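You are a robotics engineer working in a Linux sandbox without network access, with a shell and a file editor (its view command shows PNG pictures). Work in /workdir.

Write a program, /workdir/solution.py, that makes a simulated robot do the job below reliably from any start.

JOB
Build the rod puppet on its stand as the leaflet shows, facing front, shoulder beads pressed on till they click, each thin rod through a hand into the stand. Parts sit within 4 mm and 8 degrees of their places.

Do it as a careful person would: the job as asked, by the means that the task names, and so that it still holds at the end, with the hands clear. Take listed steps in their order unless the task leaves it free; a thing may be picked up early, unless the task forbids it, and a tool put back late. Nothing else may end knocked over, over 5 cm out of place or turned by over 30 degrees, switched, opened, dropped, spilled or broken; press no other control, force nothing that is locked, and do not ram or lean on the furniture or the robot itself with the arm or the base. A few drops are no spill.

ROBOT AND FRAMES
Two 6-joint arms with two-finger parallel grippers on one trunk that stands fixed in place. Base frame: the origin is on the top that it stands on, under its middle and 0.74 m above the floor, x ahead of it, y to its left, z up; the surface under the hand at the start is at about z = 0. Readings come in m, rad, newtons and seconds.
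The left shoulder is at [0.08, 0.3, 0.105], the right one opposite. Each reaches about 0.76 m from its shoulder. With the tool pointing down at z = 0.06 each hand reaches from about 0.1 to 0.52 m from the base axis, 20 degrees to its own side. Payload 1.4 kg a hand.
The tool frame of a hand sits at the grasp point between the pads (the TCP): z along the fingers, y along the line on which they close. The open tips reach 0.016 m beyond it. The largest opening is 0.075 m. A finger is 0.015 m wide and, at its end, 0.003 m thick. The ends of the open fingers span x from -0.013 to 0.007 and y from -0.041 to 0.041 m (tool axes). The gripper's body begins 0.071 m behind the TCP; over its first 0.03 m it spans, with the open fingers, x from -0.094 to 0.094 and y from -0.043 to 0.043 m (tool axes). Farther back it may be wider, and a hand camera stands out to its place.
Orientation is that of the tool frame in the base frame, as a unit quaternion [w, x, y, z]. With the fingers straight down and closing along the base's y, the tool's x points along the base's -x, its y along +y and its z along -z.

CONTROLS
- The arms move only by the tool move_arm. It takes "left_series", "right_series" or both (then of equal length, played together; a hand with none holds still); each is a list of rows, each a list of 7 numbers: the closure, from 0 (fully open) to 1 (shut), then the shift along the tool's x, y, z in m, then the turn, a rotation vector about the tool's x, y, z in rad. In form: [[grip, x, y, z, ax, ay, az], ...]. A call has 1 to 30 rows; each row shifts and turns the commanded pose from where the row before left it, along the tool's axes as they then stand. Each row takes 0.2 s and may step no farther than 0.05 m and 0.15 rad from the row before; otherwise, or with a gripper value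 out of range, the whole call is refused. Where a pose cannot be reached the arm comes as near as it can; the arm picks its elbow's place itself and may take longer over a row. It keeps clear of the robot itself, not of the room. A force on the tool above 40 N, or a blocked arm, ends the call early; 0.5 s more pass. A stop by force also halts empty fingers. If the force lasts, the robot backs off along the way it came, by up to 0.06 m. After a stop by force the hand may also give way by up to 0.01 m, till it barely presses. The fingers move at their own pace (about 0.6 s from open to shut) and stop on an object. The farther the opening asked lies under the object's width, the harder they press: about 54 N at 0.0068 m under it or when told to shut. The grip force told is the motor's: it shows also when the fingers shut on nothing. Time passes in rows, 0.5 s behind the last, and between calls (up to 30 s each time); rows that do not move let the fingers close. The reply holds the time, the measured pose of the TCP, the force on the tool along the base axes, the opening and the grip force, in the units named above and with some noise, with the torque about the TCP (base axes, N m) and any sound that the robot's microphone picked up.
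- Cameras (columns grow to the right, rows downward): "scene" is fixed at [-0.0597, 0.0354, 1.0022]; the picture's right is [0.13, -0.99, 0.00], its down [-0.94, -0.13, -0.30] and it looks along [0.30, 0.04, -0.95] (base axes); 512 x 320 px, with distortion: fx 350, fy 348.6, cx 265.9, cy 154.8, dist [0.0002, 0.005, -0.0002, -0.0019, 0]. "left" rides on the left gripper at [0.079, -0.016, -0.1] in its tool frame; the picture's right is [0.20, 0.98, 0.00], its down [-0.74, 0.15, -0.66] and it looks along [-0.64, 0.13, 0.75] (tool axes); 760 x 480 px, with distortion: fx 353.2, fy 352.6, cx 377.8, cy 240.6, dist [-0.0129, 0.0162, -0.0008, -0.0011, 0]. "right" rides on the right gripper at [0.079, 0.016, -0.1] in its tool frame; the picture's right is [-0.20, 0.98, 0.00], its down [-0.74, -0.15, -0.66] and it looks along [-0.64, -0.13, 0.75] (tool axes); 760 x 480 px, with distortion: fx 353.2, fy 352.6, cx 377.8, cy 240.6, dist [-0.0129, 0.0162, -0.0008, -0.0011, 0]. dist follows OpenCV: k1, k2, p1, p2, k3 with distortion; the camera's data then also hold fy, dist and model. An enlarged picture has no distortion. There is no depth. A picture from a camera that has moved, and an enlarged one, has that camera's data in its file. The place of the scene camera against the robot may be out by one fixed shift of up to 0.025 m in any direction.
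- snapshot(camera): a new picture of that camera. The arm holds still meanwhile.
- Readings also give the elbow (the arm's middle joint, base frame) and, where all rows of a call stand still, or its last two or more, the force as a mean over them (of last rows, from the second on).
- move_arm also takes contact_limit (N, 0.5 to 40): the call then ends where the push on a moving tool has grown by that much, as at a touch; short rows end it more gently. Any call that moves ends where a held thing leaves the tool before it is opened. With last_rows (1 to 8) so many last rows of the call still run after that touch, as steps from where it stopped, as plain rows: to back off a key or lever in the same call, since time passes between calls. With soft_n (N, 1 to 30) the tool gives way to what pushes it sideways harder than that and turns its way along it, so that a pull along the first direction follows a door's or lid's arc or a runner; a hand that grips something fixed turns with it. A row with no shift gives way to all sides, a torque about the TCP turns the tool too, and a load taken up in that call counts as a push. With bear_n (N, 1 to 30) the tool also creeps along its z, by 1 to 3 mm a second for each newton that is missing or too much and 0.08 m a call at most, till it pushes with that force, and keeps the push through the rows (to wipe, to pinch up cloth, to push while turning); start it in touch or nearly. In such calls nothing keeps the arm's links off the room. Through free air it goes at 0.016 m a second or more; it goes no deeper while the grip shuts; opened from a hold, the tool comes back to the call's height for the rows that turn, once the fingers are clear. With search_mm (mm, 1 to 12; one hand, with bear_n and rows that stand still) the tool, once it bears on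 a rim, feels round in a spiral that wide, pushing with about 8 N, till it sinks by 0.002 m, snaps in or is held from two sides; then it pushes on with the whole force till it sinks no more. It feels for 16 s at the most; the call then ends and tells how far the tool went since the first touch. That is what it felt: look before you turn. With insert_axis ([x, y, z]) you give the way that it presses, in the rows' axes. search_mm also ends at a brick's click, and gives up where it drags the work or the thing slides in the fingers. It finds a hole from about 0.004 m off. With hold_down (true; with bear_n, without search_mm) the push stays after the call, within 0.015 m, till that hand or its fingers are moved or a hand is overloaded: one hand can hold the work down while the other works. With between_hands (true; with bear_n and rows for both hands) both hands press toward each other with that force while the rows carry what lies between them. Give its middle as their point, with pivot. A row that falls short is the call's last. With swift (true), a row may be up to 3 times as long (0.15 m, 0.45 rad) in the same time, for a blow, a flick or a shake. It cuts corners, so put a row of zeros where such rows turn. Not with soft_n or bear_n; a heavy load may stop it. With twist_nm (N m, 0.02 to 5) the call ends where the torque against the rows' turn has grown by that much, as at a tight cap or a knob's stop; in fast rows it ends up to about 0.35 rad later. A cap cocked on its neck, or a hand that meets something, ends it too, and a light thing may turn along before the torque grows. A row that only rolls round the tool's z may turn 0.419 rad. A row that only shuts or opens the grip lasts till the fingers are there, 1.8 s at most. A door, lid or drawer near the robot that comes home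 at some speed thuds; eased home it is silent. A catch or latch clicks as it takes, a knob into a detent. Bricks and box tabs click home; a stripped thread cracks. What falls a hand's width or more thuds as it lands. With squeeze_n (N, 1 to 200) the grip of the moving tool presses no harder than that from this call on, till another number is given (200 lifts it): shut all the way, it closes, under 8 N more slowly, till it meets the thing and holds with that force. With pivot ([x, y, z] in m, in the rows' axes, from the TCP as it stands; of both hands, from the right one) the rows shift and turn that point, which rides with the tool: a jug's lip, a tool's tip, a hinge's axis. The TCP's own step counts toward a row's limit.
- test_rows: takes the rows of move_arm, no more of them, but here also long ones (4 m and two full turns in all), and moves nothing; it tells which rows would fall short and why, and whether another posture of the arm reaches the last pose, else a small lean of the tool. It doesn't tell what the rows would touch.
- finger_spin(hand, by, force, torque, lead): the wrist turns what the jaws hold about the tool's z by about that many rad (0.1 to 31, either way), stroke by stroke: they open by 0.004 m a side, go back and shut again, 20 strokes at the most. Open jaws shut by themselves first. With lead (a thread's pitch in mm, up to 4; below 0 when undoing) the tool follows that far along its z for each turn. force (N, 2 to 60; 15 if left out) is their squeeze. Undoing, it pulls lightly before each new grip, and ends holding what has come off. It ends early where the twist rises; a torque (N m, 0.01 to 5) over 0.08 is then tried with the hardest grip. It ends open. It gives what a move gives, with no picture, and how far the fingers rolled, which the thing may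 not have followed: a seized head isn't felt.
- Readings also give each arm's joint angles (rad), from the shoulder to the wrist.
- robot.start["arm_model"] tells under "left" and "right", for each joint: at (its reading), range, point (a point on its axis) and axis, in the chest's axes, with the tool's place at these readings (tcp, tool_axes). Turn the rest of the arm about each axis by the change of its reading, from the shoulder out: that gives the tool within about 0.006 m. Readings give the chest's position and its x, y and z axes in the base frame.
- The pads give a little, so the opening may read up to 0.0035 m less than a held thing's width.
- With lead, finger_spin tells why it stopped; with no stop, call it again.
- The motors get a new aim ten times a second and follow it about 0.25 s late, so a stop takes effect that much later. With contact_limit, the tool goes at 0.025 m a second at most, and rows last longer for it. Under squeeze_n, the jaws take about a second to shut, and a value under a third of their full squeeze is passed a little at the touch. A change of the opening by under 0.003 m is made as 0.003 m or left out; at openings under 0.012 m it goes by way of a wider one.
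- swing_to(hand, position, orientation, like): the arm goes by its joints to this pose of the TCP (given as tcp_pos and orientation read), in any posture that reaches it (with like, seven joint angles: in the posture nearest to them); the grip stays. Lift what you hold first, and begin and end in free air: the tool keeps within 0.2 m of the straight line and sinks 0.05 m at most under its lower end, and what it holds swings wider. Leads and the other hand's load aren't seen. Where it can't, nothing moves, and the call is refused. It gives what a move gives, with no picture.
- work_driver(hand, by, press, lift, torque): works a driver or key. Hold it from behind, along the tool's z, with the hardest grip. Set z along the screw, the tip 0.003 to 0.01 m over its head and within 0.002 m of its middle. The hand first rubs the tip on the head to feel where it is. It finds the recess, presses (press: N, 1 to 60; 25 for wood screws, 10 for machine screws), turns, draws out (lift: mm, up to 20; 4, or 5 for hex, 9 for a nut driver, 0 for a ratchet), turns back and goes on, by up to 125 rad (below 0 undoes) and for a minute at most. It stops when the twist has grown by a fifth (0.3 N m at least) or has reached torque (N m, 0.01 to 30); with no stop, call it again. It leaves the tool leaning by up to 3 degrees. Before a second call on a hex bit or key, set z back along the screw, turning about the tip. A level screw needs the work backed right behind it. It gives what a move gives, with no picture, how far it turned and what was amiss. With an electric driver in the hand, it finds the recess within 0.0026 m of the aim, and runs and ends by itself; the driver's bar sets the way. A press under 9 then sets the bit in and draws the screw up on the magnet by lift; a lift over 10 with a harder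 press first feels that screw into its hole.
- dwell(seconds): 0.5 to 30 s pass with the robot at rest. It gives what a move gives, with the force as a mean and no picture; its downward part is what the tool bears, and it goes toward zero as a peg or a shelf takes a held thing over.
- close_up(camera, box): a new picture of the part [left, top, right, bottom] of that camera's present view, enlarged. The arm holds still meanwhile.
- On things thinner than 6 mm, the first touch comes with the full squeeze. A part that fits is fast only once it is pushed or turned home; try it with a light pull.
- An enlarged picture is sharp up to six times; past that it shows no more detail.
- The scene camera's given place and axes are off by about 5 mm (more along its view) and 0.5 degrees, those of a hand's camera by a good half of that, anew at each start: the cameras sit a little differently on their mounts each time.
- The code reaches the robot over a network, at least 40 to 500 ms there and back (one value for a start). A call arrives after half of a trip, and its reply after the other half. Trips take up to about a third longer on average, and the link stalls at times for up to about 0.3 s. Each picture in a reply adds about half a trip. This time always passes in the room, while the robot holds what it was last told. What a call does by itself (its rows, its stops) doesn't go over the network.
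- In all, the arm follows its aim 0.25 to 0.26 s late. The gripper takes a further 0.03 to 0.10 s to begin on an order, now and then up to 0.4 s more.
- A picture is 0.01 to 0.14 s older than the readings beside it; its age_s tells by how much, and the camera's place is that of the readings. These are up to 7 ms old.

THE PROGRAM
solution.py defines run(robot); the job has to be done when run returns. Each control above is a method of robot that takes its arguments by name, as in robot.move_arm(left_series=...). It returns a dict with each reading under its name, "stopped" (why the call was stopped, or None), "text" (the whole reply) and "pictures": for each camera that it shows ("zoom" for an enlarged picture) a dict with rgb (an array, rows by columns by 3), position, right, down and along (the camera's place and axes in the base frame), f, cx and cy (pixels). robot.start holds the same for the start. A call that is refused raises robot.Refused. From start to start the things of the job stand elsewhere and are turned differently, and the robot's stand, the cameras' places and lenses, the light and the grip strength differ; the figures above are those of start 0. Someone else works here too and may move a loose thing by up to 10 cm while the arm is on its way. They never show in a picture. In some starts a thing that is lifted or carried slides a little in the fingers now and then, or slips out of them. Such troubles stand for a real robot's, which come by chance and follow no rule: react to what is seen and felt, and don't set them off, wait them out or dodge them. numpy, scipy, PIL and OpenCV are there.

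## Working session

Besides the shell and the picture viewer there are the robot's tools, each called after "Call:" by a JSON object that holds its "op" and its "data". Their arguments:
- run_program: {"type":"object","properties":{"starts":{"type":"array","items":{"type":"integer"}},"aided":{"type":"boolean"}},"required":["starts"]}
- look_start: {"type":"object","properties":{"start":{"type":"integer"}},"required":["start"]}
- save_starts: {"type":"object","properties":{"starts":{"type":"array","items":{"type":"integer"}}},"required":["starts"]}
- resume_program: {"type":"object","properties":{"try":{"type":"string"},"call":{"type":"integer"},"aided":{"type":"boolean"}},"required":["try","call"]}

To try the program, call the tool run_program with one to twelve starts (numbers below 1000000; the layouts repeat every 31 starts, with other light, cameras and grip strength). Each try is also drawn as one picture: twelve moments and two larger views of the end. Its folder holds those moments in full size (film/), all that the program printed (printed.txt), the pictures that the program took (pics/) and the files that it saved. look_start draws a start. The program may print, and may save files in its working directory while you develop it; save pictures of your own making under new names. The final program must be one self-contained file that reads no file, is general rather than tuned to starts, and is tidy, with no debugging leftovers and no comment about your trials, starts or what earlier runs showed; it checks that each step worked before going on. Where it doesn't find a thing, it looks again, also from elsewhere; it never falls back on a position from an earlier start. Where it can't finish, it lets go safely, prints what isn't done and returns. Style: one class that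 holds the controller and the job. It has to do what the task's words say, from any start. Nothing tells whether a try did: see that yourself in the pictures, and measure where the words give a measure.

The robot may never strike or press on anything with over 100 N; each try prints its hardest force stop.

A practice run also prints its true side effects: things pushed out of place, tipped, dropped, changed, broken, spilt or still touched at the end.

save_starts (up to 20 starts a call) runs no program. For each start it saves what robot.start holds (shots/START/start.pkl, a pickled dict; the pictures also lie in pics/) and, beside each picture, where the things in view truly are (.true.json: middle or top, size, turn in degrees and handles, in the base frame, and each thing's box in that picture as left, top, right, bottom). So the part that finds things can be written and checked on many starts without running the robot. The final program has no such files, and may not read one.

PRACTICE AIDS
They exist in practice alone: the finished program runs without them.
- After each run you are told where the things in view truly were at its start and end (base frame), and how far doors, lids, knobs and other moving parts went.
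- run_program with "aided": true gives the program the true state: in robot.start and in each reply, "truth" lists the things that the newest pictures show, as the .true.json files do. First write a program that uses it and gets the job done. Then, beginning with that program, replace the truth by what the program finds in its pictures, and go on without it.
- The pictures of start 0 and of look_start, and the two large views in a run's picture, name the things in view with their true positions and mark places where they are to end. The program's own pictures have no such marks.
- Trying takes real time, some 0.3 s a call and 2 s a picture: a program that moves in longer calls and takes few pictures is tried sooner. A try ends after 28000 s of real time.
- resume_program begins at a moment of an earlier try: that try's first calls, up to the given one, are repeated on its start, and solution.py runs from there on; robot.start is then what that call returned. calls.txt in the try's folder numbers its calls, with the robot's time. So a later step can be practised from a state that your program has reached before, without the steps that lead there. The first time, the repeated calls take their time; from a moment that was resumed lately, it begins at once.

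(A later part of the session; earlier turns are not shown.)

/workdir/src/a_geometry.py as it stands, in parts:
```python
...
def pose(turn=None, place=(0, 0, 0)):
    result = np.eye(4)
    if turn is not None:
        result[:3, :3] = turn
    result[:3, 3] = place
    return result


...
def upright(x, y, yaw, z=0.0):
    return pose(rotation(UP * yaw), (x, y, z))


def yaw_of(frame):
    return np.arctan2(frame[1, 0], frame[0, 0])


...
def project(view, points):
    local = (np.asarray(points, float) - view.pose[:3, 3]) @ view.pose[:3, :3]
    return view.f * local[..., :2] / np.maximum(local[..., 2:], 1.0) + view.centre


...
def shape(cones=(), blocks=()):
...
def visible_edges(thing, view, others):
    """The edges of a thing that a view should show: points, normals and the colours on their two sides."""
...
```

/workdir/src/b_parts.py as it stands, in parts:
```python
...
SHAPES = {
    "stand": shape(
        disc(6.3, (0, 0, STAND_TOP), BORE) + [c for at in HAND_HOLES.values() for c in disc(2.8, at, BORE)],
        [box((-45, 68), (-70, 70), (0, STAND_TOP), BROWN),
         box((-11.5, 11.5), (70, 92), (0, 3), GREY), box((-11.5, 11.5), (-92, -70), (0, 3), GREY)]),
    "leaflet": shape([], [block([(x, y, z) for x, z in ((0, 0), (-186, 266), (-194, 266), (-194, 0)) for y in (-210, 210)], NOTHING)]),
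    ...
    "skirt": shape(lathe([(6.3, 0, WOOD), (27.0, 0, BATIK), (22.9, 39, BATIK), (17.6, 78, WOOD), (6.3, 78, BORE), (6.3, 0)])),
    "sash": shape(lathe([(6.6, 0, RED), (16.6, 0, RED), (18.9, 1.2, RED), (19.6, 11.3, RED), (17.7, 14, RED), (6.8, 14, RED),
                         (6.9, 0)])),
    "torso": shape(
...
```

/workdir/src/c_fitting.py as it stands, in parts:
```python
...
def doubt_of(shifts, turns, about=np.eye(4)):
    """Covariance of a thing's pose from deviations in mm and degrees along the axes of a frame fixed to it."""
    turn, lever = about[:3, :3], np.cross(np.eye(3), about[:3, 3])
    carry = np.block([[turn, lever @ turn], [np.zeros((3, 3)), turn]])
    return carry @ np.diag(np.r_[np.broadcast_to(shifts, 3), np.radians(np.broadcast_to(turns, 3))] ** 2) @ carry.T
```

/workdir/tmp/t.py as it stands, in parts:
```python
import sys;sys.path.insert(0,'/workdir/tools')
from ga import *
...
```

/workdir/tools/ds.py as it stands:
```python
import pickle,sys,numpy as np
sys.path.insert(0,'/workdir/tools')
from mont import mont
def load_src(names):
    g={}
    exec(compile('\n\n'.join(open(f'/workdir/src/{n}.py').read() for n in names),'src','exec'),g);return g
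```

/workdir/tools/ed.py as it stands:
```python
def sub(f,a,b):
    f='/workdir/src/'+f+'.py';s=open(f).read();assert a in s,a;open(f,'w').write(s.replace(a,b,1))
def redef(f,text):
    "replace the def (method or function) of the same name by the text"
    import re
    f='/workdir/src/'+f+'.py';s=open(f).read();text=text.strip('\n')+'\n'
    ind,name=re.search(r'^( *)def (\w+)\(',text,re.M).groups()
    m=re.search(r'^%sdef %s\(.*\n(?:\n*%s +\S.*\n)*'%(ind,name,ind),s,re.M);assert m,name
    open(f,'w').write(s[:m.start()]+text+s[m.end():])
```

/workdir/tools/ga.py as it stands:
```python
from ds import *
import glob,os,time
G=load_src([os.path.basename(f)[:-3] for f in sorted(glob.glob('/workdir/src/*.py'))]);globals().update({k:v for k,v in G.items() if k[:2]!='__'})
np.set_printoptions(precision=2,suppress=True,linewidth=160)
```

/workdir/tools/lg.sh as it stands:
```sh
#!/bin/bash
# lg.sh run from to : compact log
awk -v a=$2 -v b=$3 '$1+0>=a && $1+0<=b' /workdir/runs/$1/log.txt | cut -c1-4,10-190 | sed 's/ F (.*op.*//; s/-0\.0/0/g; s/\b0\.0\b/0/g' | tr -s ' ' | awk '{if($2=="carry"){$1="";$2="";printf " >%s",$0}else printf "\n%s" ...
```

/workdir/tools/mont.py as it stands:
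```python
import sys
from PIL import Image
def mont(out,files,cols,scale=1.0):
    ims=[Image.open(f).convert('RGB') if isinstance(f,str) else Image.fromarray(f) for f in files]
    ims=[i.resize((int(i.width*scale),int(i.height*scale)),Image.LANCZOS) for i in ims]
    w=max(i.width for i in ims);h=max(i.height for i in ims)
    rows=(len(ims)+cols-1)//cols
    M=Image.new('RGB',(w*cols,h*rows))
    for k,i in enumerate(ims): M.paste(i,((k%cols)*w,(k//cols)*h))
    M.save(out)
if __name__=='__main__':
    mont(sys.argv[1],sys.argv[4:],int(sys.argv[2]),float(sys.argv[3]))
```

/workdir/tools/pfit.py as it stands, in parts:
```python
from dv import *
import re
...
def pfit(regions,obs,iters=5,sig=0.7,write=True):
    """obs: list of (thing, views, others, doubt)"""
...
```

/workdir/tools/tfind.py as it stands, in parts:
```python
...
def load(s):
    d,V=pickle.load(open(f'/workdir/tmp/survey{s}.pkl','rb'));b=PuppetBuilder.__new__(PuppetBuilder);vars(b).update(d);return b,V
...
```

```bash
cd /workdir && cat > tmp/e1.py <<'E'
import sys;sys.path.insert(0,'/workdir/tools')
from ed import *
sub('b_parts','''[(6.6, 0, RED), (16.6, 0, RED), (18.9, 1.2, RED), (19.6, 11.3, RED), (17.7, 14, RED), (6.8, 14, RED),
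                         (6.9, 0)]''','''[(6.6, 0, RED), (17.3, 0, RED), (19.0, 1.5, RED), (19.7, 7, RED), (19.0, 12.5, RED),
                         (17.3, 14, RED), (6.8, 14, RED), (6.9, 0)]''')
E
python tmp/e1.py; cat > tools/fits.py <<'E'
from ga import *
def loadfit(f):
    m,V,things,pri=pickle.load(open(f,'rb'))
    for v in V: v.rgb=cv2.imdecode(v.rgb,1)[...,::-1].copy()
    for t in [*things,*m]:
        if hasattr(t,'kind'): t.shape=SHAPES[t.kind]
    return m,V,things,pri
def draw(things,w,others,size=380):
    E=[visible_edges(t,w,[o for o in others+w.robot if o is not t]) for t in things];P=project(w,E[-1].points)
    if len(P)<3: return np.zeros((size,size,3),np.uint8)
    m=(P.min(0)+P.max(0))/2;k=size/(np.ptp(P,axis=0).max()*1.25+8);A=np.array([[k,0,size/2-k*m[0]],[0,k,size/2-k*m[1]]])
    im=cv2.warpAffine(w.rgb,A,(size,size),flags=cv2.INTER_CUBIC);im=(255*(im/255)**0.75).astype(np.uint8)
    for e in E:
        for p in project(w,e.points)@A[:,:2].T+A[:,2]: cv2.circle(im,(int(p[0]*16),int(p[1]*16)),14,(0,255,255),-1,cv2.LINE_AA,4)
    return im
E
sed -n '1,/if write/p' tools/pfit.py | sed 's/from dv import \*/from fits import */' > tools/pfit2.py; cat >> tools/pfit2.py <<'E'
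def gather(kind,runs,n,seed=0):
    O=[];F=[f for r in runs for f in sorted(glob.glob(f'/workdir/runs/{r}*/fits/*_{kind.replace(" ","")}.pkl'))]
    for f in np.random.default_rng(seed).permutation(F):
        m,V,things,pri=loadfit(f);t=m[-1]
        if t.support<0.4: continue
        if t.pose[2,3]<1.5: t.pose=upright(*t.pose[:2,3],yaw_of(t.pose));d=doubt_of((1,1,.3),(.05,.05,2))
        else: d=doubt_of(1,1.5)
        O.append((t,V,[o for o in things if o is not t],d))
        if len(O)==n: break
    return O
if __name__=='__main__':
    kind=sys.argv[1];O=gather(kind,sys.argv[2].split(','),22)
    pfit([('    "%s": shape('%kind,')),\n    "' if kind!='crown' else '\n}')] if 'arm' not in kind else [('def puppet_arm','SHAPES = {')],O,4)
    mont('/workdir/tmp/m.jpg',[draw([t],v,o,300) for t,V,o,d in O for v in V][:8],4)
E
export OPENBLAS_NUM_THREADS=1; python tools/pfit2.py sash 013 | tr -d '\n' | sed 's/np.float64//g' | cut -c1-420; grep -A1 '"sash": shape' src/b_parts.py
```

```text
{'sash'} [0.22 0.28 0.49 0.45 0.43 0.28 0.21 0.32 0.3  0.54 0.47 0.38 0.4  0.45 0.53 0.19 0.26 0.35 0.59 0.48 0.54 0.2  0.16 0.26 0.48 0.36 0.43 0.43 0.54 0.27 0.14 0.33 0.47 0.41] [(0.4), (0.77), (0.33), (0.45), (0.74), (0.66), (0.58), (0.57), (0.61), (0.93), (0.63), (0.61), (0.79), (0.7), (0.53), (0.68), (0.63), (0.66), (0.87), (0.92), (0.63), (0.63)]
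    "sash": shape(lathe([(7.4, 0, RED), (16.9, 0, RED), (18.4, 1.0, RED), (20.1, 7, RED), (19.1, 12.4, RED),
                         (17.8, 14, RED), (6.9, 14, RED), (7.7, 0)])),
```

View /workdir/tmp/m.jpg

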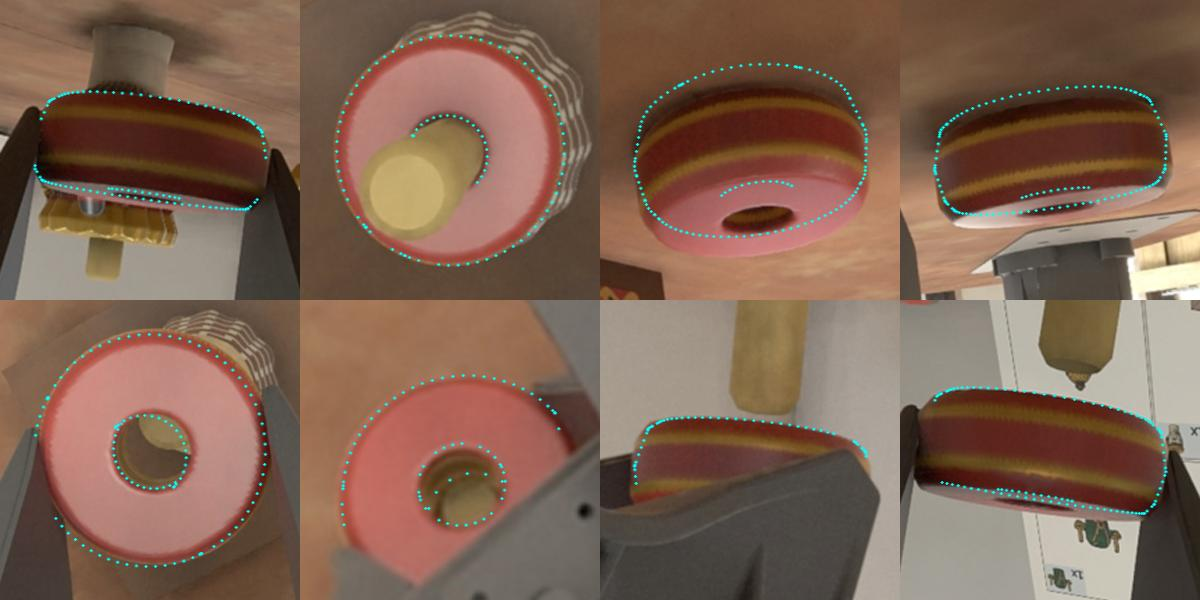

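Call:
{"op": "run_program", "data": {"starts": [0,3,4,5]}}

```text
start 0: the program ran to its end; ended at 381 s after 205 calls; force stops 0; side effects: none; picture: runs/016_start0/film.png
truly, at the start (base frame, m): thick main rod middle [0.392, -0.166, 0.101], turned -99.0 degrees; batik puppet skirt middle [0.185, 0.06, 0.039], turned -83.0 degrees; red sash ring middle [0.247, 0.126, 0.007], turned 142.0 degrees; green puppet torso middle [0.341, 0.271, 0.027], turned -53.0 degrees; blue collar middle [0.241, 0.307, 0.006], turned -45.0 degrees; white-faced puppet head middle [0.334, 0.16, 0.036], turned 126.0 degrees; gold puppet crown middle [0.393, 0.372, 0.021], turned 37.0 degrees; red-cuffed puppet arm middle [0.117, -0.109, 0.054], turned -64.0 degrees; thin hand rod middle [0.379, -0.243, 0.07], turned -99.0 degrees; blue-cuffed puppet arm middle [0.157, -0.192, 0.054], turned -64.0 degrees; thin hand rod middle [0.368, -0.312, 0.07], turned -99.0 degrees; red shoulder bead middle [0.26, -0.335, 0.008], turned -99.0 degrees; red shoulder bead middle [0.298, -0.358, 0.008], turned 131.0 degrees; rod holder middle [0.375, -0.239, 0.013], turned -99.0 degrees; red paint tin middle [0.604, -0.388, 0.025], turned -99.0 degrees; white paint tin middle [0.568, -0.449, 0.025], turned -59.0 degrees
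truly, at the end (base frame, m): thick main rod middle [0.346, 0.019, 0.101], turned -81.0 degrees; batik puppet skirt middle [0.346, 0.019, 0.065], turned -24.0 degrees; red sash ring middle [0.346, 0.018, 0.111], turned 83.0 degrees; green puppet torso middle [0.281, 0.348, 0.027], turned -52.0 degrees; blue collar middle [0.241, 0.307, 0.006], turned -45.0 degrees; white-faced puppet head middle [0.334, 0.16, 0.036], turned 126.0 degrees; gold puppet crown middle [0.393, 0.372, 0.021], turned 37.0 degrees; red-cuffed puppet arm middle [0.117, -0.109, 0.054], turned -64.0 degrees; thin hand rod middle [0.379, -0.243, 0.07], turned -99.0 degrees; blue-cuffed puppet arm middle [0.157, -0.192, 0.054], turned -64.0 degrees; thin hand rod middle [0.368, -0.312, 0.07], turned -99.0 degrees; red shoulder bead middle [0.26, -0.335, 0.008], turned -99.0 degrees; red shoulder bead middle [0.298, -0.358, 0.008], turned 131.0 degrees; arm holder middle [0.145, -0.146, 0.042], turned -64.0 degrees; rod holder middle [0.375, -0.239, 0.013], turned -99.0 degrees; puppet leaflet middle [0.621, -0.026, 0.133], turned -99.0 degrees
['sash'] Missing('the torso is not where it was')

start 3: the program ran to its end; ended at 665 s after 331 calls; force stops 0; side effects: none; picture: runs/016_start3/film.png
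truly, at the start (base frame, m): thick main rod middle [0.427, -0.06, 0.101], turned -99.0 degrees; batik puppet skirt middle [0.442, 0.297, 0.039], turned 144.0 degrees; red sash ring middle [0.259, 0.256, 0.007], turned 62.0 degrees; green puppet torso middle [0.466, 0.526, 0.027], turned -64.0 degrees; blue collar middle [0.236, 0.172, 0.006], turned 169.0 degrees; white-faced puppet head middle [0.35, 0.237, 0.036], turned 156.0 degrees; gold puppet crown middle [0.277, 0.494, 0.021], turned -99.0 degrees; red-cuffed puppet arm middle [0.248, -0.023, 0.054], turned -89.0 degrees; thin hand rod middle [0.415, -0.137, 0.07], turned -99.0 degrees; blue-cuffed puppet arm middle [0.249, -0.115, 0.054], turned -90.0 degrees; thin hand rod middle [0.404, -0.206, 0.07], turned -99.0 degrees; rod holder middle [0.41, -0.133, 0.013], turned -99.0 degrees; white paint tin middle [0.604, -0.343, 0.025], turned -59.0 degrees; red paint tin middle [0.639, -0.282, 0.025], turned -99.0 degrees; arm holder middle [0.258, -0.069, 0.042], turned -90.0 degrees; puppet leaflet middle [0.656, 0.08, 0.133], turned -99.0 degrees
truly, at the end (base frame, m): thick main rod middle [0.381, 0.125, 0.101], turned -82.0 degrees; batik puppet skirt middle [0.381, 0.125, 0.065], turned 157.0 degrees; red sash ring middle [0.381, 0.125, 0.111], turned -16.0 degrees; green puppet torso middle [0.381, 0.125, 0.145], turned -95.0 degrees; blue collar middle [0.236, 0.172, 0.006], turned 169.0 degrees; white-faced puppet head middle [0.35, 0.237, 0.036], turned 156.0 degrees; gold puppet crown middle [0.277, 0.494, 0.021], turned -99.0 degrees; red-cuffed puppet arm middle [0.362, 0.163, 0.133], turned -97.0 degrees; thin hand rod middle [0.415, -0.137, 0.07], turned -99.0 degrees; blue-cuffed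 puppet arm middle [0.357, 0.09, 0.133], turned -89.0 degrees; thin hand rod middle [0.404, -0.206, 0.07], turned -99.0 degrees; red shoulder bead middle [0.383, 0.154, 0.171], turned 77.0 degrees; red shoulder bead middle [0.312, -0.246, 0.008], turned 105.0 degrees; puppet leaflet middle [0.656, 0.08, 0.133], turned -99.0 degrees; arm holder middle [0.259, -0.069, 0.042], turned -89.0 degrees; rod holder middle [0.41, -0.133, 0.013], turned -99.0 degrees
['blue arm'] Missing('the first bead does not sit in its place')

start 4: the program ran to its end; ended at 701 s after 388 calls; force stops 0; side effects: none; picture: runs/016_start4/film.png
truly, at the start (base frame, m): thick main rod middle [0.381, -0.271, 0.101], turned -90.0 degrees; red sash ring middle [0.122, 0.047, 0.007], turned 10.0 degrees; green puppet torso middle [0.257, 0.388, 0.027], turned -61.0 degrees; blue collar middle [0.172, -0.04, 0.006], turned -71.0 degrees; white-faced puppet head middle [0.226, 0.03, 0.036], turned -48.0 degrees; gold puppet crown middle [0.493, 0.196, 0.021], turned -71.0 degrees; red-cuffed puppet arm middle [0.222, -0.274, 0.054], turned -86.0 degrees; thin hand rod middle [0.382, -0.349, 0.07], turned -90.0 degrees; blue-cuffed puppet arm middle [0.229, -0.366, 0.054], turned -86.0 degrees; thin hand rod middle [0.383, -0.419, 0.07], turned -90.0 degrees; rod holder middle [0.377, -0.346, 0.013], turned -90.0 degrees; arm holder middle [0.235, -0.32, 0.042], turned -86.0 degrees; red paint tin middle [0.604, -0.459, 0.025], turned -99.0 degrees; puppet leaflet middle [0.621, -0.097, 0.133], turned -99.0 degrees; white paint tin middle [0.568, -0.52, 0.025], turned -59.0 degrees
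truly, at the end (base frame, m): thick main rod middle [0.346, -0.052, 0.101], turned -67.0 degrees; batik puppet skirt middle [0.346, -0.051, 0.065], turned 84.0 degrees; red sash ring middle [0.346, -0.051, 0.111], turned -67.0 degrees; green puppet torso middle [0.346, -0.052, 0.145], turned -124.0 degrees; blue collar middle [0.172, -0.04, 0.006], turned -71.0 degrees; white-faced puppet head middle [0.226, 0.03, 0.036], turned -48.0 degrees; gold puppet crown middle [0.493, 0.196, 0.021], turned -71.0 degrees; red-cuffed puppet arm middle [0.349, -0.009, 0.133], turned -128.0 degrees; thin hand rod middle [0.382, -0.349, 0.07], turned -90.0 degrees; blue-cuffed puppet arm middle [0.308, -0.071, 0.133], turned -118.0 degrees; thin hand rod middle [0.383, -0.419, 0.07], turned -90.0 degrees; red shoulder bead middle [0.362, -0.028, 0.171], turned -28.0 degrees; puppet leaflet middle [0.621, -0.097, 0.133], turned -99.0 degrees; arm holder middle [0.236, -0.32, 0.042], turned -86.0 degrees; rod holder middle [0.377, -0.346, 0.013], turned -90.0 degrees
['blue arm'] Missing('the first bead does not sit in its place')

start 5: the program ran to its end; ended at 324 s after 161 calls; force stops 0; side effects: puppet skirt is still touched; picture: runs/016_start5/film.png
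truly, at the start (base frame, m): thick main rod middle [0.499, -0.148, 0.101], turned -65.0 degrees; batik puppet skirt middle [0.22, 0.08, 0.039], turned -76.0 degrees; red sash ring middle [0.211, -0.088, 0.007], turned -105.0 degrees; green puppet torso middle [0.311, 0.204, 0.027], turned 80.0 degrees; blue collar middle [0.253, -0.202, 0.006], turned -145.0 degrees; white-faced puppet head middle [0.177, 0.179, 0.036], turned -15.0 degrees; gold puppet crown middle [0.038, 0.138, 0.021], turned 169.0 degrees; red-cuffed puppet arm middle [0.412, -0.267, 0.054], turned -83.0 degrees; thin hand rod middle [0.533, -0.218, 0.07], turned -65.0 degrees; blue-cuffed puppet arm middle [0.423, -0.358, 0.054], turned -84.0 degrees; thin hand rod middle [0.563, -0.282, 0.07], turned -65.0 degrees; red shoulder bead middle [0.477, -0.469, 0.008], turned -62.0 degrees; arm holder middle [0.426, -0.311, 0.042], turned -83.0 degrees; rod holder middle [0.527, -0.218, 0.013], turned -65.0 degrees; puppet leaflet middle [0.558, 0.12, 0.133], turned -54.0 degrees; white paint tin middle [0.82, -0.216, 0.025], turned -14.0 degrees
truly, at the end (base frame, m): thick main rod middle [0.331, -0.042, 0.101], turned -35.0 degrees; batik puppet skirt middle [0.335, -0.041, 0.241], turned -21.0 degrees; red sash ring middle [0.211, -0.088, 0.007], turned -105.0 degrees; green puppet torso middle [0.311, 0.204, 0.027], turned 80.0 degrees; blue collar middle [0.253, -0.202, 0.006], turned -145.0 degrees; white-faced puppet head middle [0.177, 0.179, 0.036], turned -15.0 degrees; gold puppet crown middle [0.038, 0.138, 0.021], turned 169.0 degrees; red-cuffed puppet arm middle [0.412, -0.267, 0.054], turned -83.0 degrees; thin hand rod middle [0.533, -0.218, 0.07], turned -65.0 degrees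; blue-cuffed puppet arm middle [0.423, -0.358, 0.054], turned -84.0 degrees; thin hand rod middle [0.563, -0.282, 0.07], turned -65.0 degrees; red shoulder bead middle [0.512, -0.416, 0.008], turned -86.0 degrees; arm holder middle [0.426, -0.311, 0.042], turned -83.0 degrees; puppet leaflet middle [0.558, 0.12, 0.133], turned -54.0 degrees; rod holder middle [0.527, -0.218, 0.013], turned -65.0 degrees
['main rod'] Setback('the skirt does not go onto the main rod')
```

```bash
cd /workdir && tools/lg.sh 016_start5 108 140 | cut -c1-230; tools/lg.sh 016_start4 345 390 | cut -c1-260; tools/lg.sh 016_start3 326 331; python tools/mont.py tmp/m.jpg 1 0.7 $(ls runs/016_start5/ov/*skirt* | tail -1) $(ls runs/016_start3/ov/* | tail -1)
```

```text
 114 fit lrr main rod s81/96 d(-2.9 -2.5 0.1) r(-0.9 0.5 0) skirt s68/474 d(2.2 -5.5 0.6) r(-2.9 -0.5 0.1)
 114 measured (-4.5 2.1 15.8) tilt (-0.3 2.3) (0.7 0.8) > 8.0 (-0.2 1.3 5.6)
 118 fit rr main rod s84/83 d(2.4 0.5 0.1) r(0.4 -0.9 0) skirt s74/232 d(-0.8 -1.9 0.4) r(-0.3 -0.5 0)
 118 measured (1.1 1.1 5.3) tilt (0.8 0.6) (-0.2 0.4) > 3.5 (-0.7 0.4 4.4) > 3.5 (-0.3 0.5 4.0) > -5.5 (0.2 -3.5 0.1) > -8.0 (0.2 -7.0 -0.4) > 7.0 (1.1 0.9 4.6)
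 126 fit rr main rod s85/84 d(-4.0 3.1 0.2) r(1.4 1.4 0) skirt s67/246 d(-5.0 5.8 0.1) r(1.8 0.9 -0.1)
 126 measured (9.8 -2.6 4.9) tilt (0.9 -1.8) (1.2 -1.0) > 8.0 (0.8 -0.1 5.4)
 131 fit rr main rod s57/86 d(-3.1 -1.4 0.2) r(-0.4 1.1 0) skirt s44/255 d(-1.9 -1.9 -0.3) r(-1.6 -0.4 0)
 131 measured (-0.4 2.6 6.3) tilt (0.8 0.3) (2.3 -0.6) > 3.5 (-0.7 1.3 0.6) > 3.5 (-0.4 1.3 2.2) > 3.5 (-0.8 1.1 2.0) > 3.5 (0.6 0.9 2.3) > -5.5 (-0.4 -1.7 -0.1) > -8.0 (-0.6 -2.5 -1.2) > 7.0 (-1.0 -0.4 8.0)

 349 fit rl torso s48/415 d(-0.7 -0.3 0.1) r(0 -0.7 -3.8) bead s83/81 d(1.0 0.8 0) r(-0.5 0.2 0)
 349 measured (2.1 5.1 4.7) tilt (1.8 2.5) (-0.6 0.5) > 8.0 (0 6.9 -1.7)
 352 fit rl torso s44/409 d(-1.5 0.5 0.4) r(-0.4 0.3 -6.1) bead s62/84 d(-0.8 -0.7 -1.0) r(-0.6 0.2 0)
 352 measured (4.3 8.1 -3.0) tilt (0.8 2.3) (-0.2 1.0) > 8.0 (-0.8 3.1 -2.3)
 355 fit rl torso s27/405 d(0.7 0.2 0) r(0.1 -0.3 -2.1) bead s57/93 d(-1.8 -0.4 0.5) r(0.1 -0.5 0)
 355 measured (3.0 4.5 -1.9) tilt (-0.2 2.1) (-0.5 0.8) > 8.0 (0.7 3.3 1.4)
 359 fit rsl torso s40/445 d(-0.8 -0.5 0.3) r(-0.2 -0.3 -5.2) bead s72/103 d(-0.5 1.5 0.1) r(0.3 -0.1 0)
 359 measured (4.4 1.5 1.4) tilt (-0.6 1.0) (-0.6 1.1) > 8.0 (1.7 3.3 1.5)
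 363 fit rsl torso s38/454 d(-0.2 -0.6 0.1) r(-0.2 0 -0.5) bead s62/103 d(-0.5 -0.3 0.5) r(-0.2 0.4 0)
 363 measured (2.8 3.0 2.0) tilt (0.6 2.3) (-0.7 1.3) > 3.5 (2.0 2.7 0.5) > 3.5 (1.8 2.4 -0.3) > 3.5 (1.7 2.3 -0.4) > 3.5 (1.2 2.4 0.4) > -5.5 (-0.4 -8.9 -1.1) > -8.0 (-0.6 -8.6 -1.6) > 7.0 (0.5 1.5 2.8)
 373 fit rsl torso s38/478 d(-0.5 1.5 -0.2) r(0.3 0.2 -2.4) bead s52/115 d(-1.6 -0.3 -0.6) r(0 0.1 0)
 373 measured (2.1 3.4 2.3) tilt (-0.2 1.9) (-0.4 1.0) > 3.5 (-1.2 -0.5 3.9) > 3.5 (-0.5 1.6 -0.2) > 3.5 (-0.2 0.8 0.8) > 3.5 (-0.4 0.8 1.6) > -5.5 (-0.4 -1.0 -7.2)
 382 TEXT heard: snap
 383 let go
 388 fit rs bead s10/96 d(-0.1 0.1 0.2) r(-0.2 -0.1 0)
 388 home first bead False (0.1 -0.1 0.2 0.1 0.2 -30.2)
 388 SETBACK add_part Missing the first bead does not sit in its place
 388 ERROR [('add_part', 1937), ('face_front', 1914)] Missing('the first bead does not sit in its place')

 326 let go
 331 fit lr bead s52/150 d(-2.3 -0.4 -3.0) r(-1.5 0.2 0)
 331 home first bead False (2.2 0.7 -3.0 0.7 1.9 -139.7)
 331 SETBACK add_part Missing the first bead does not sit in its place
 331 ERROR [('add_part', 1937), ('face_front', 1914)] Missing('the first bead does not sit in its place')
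```

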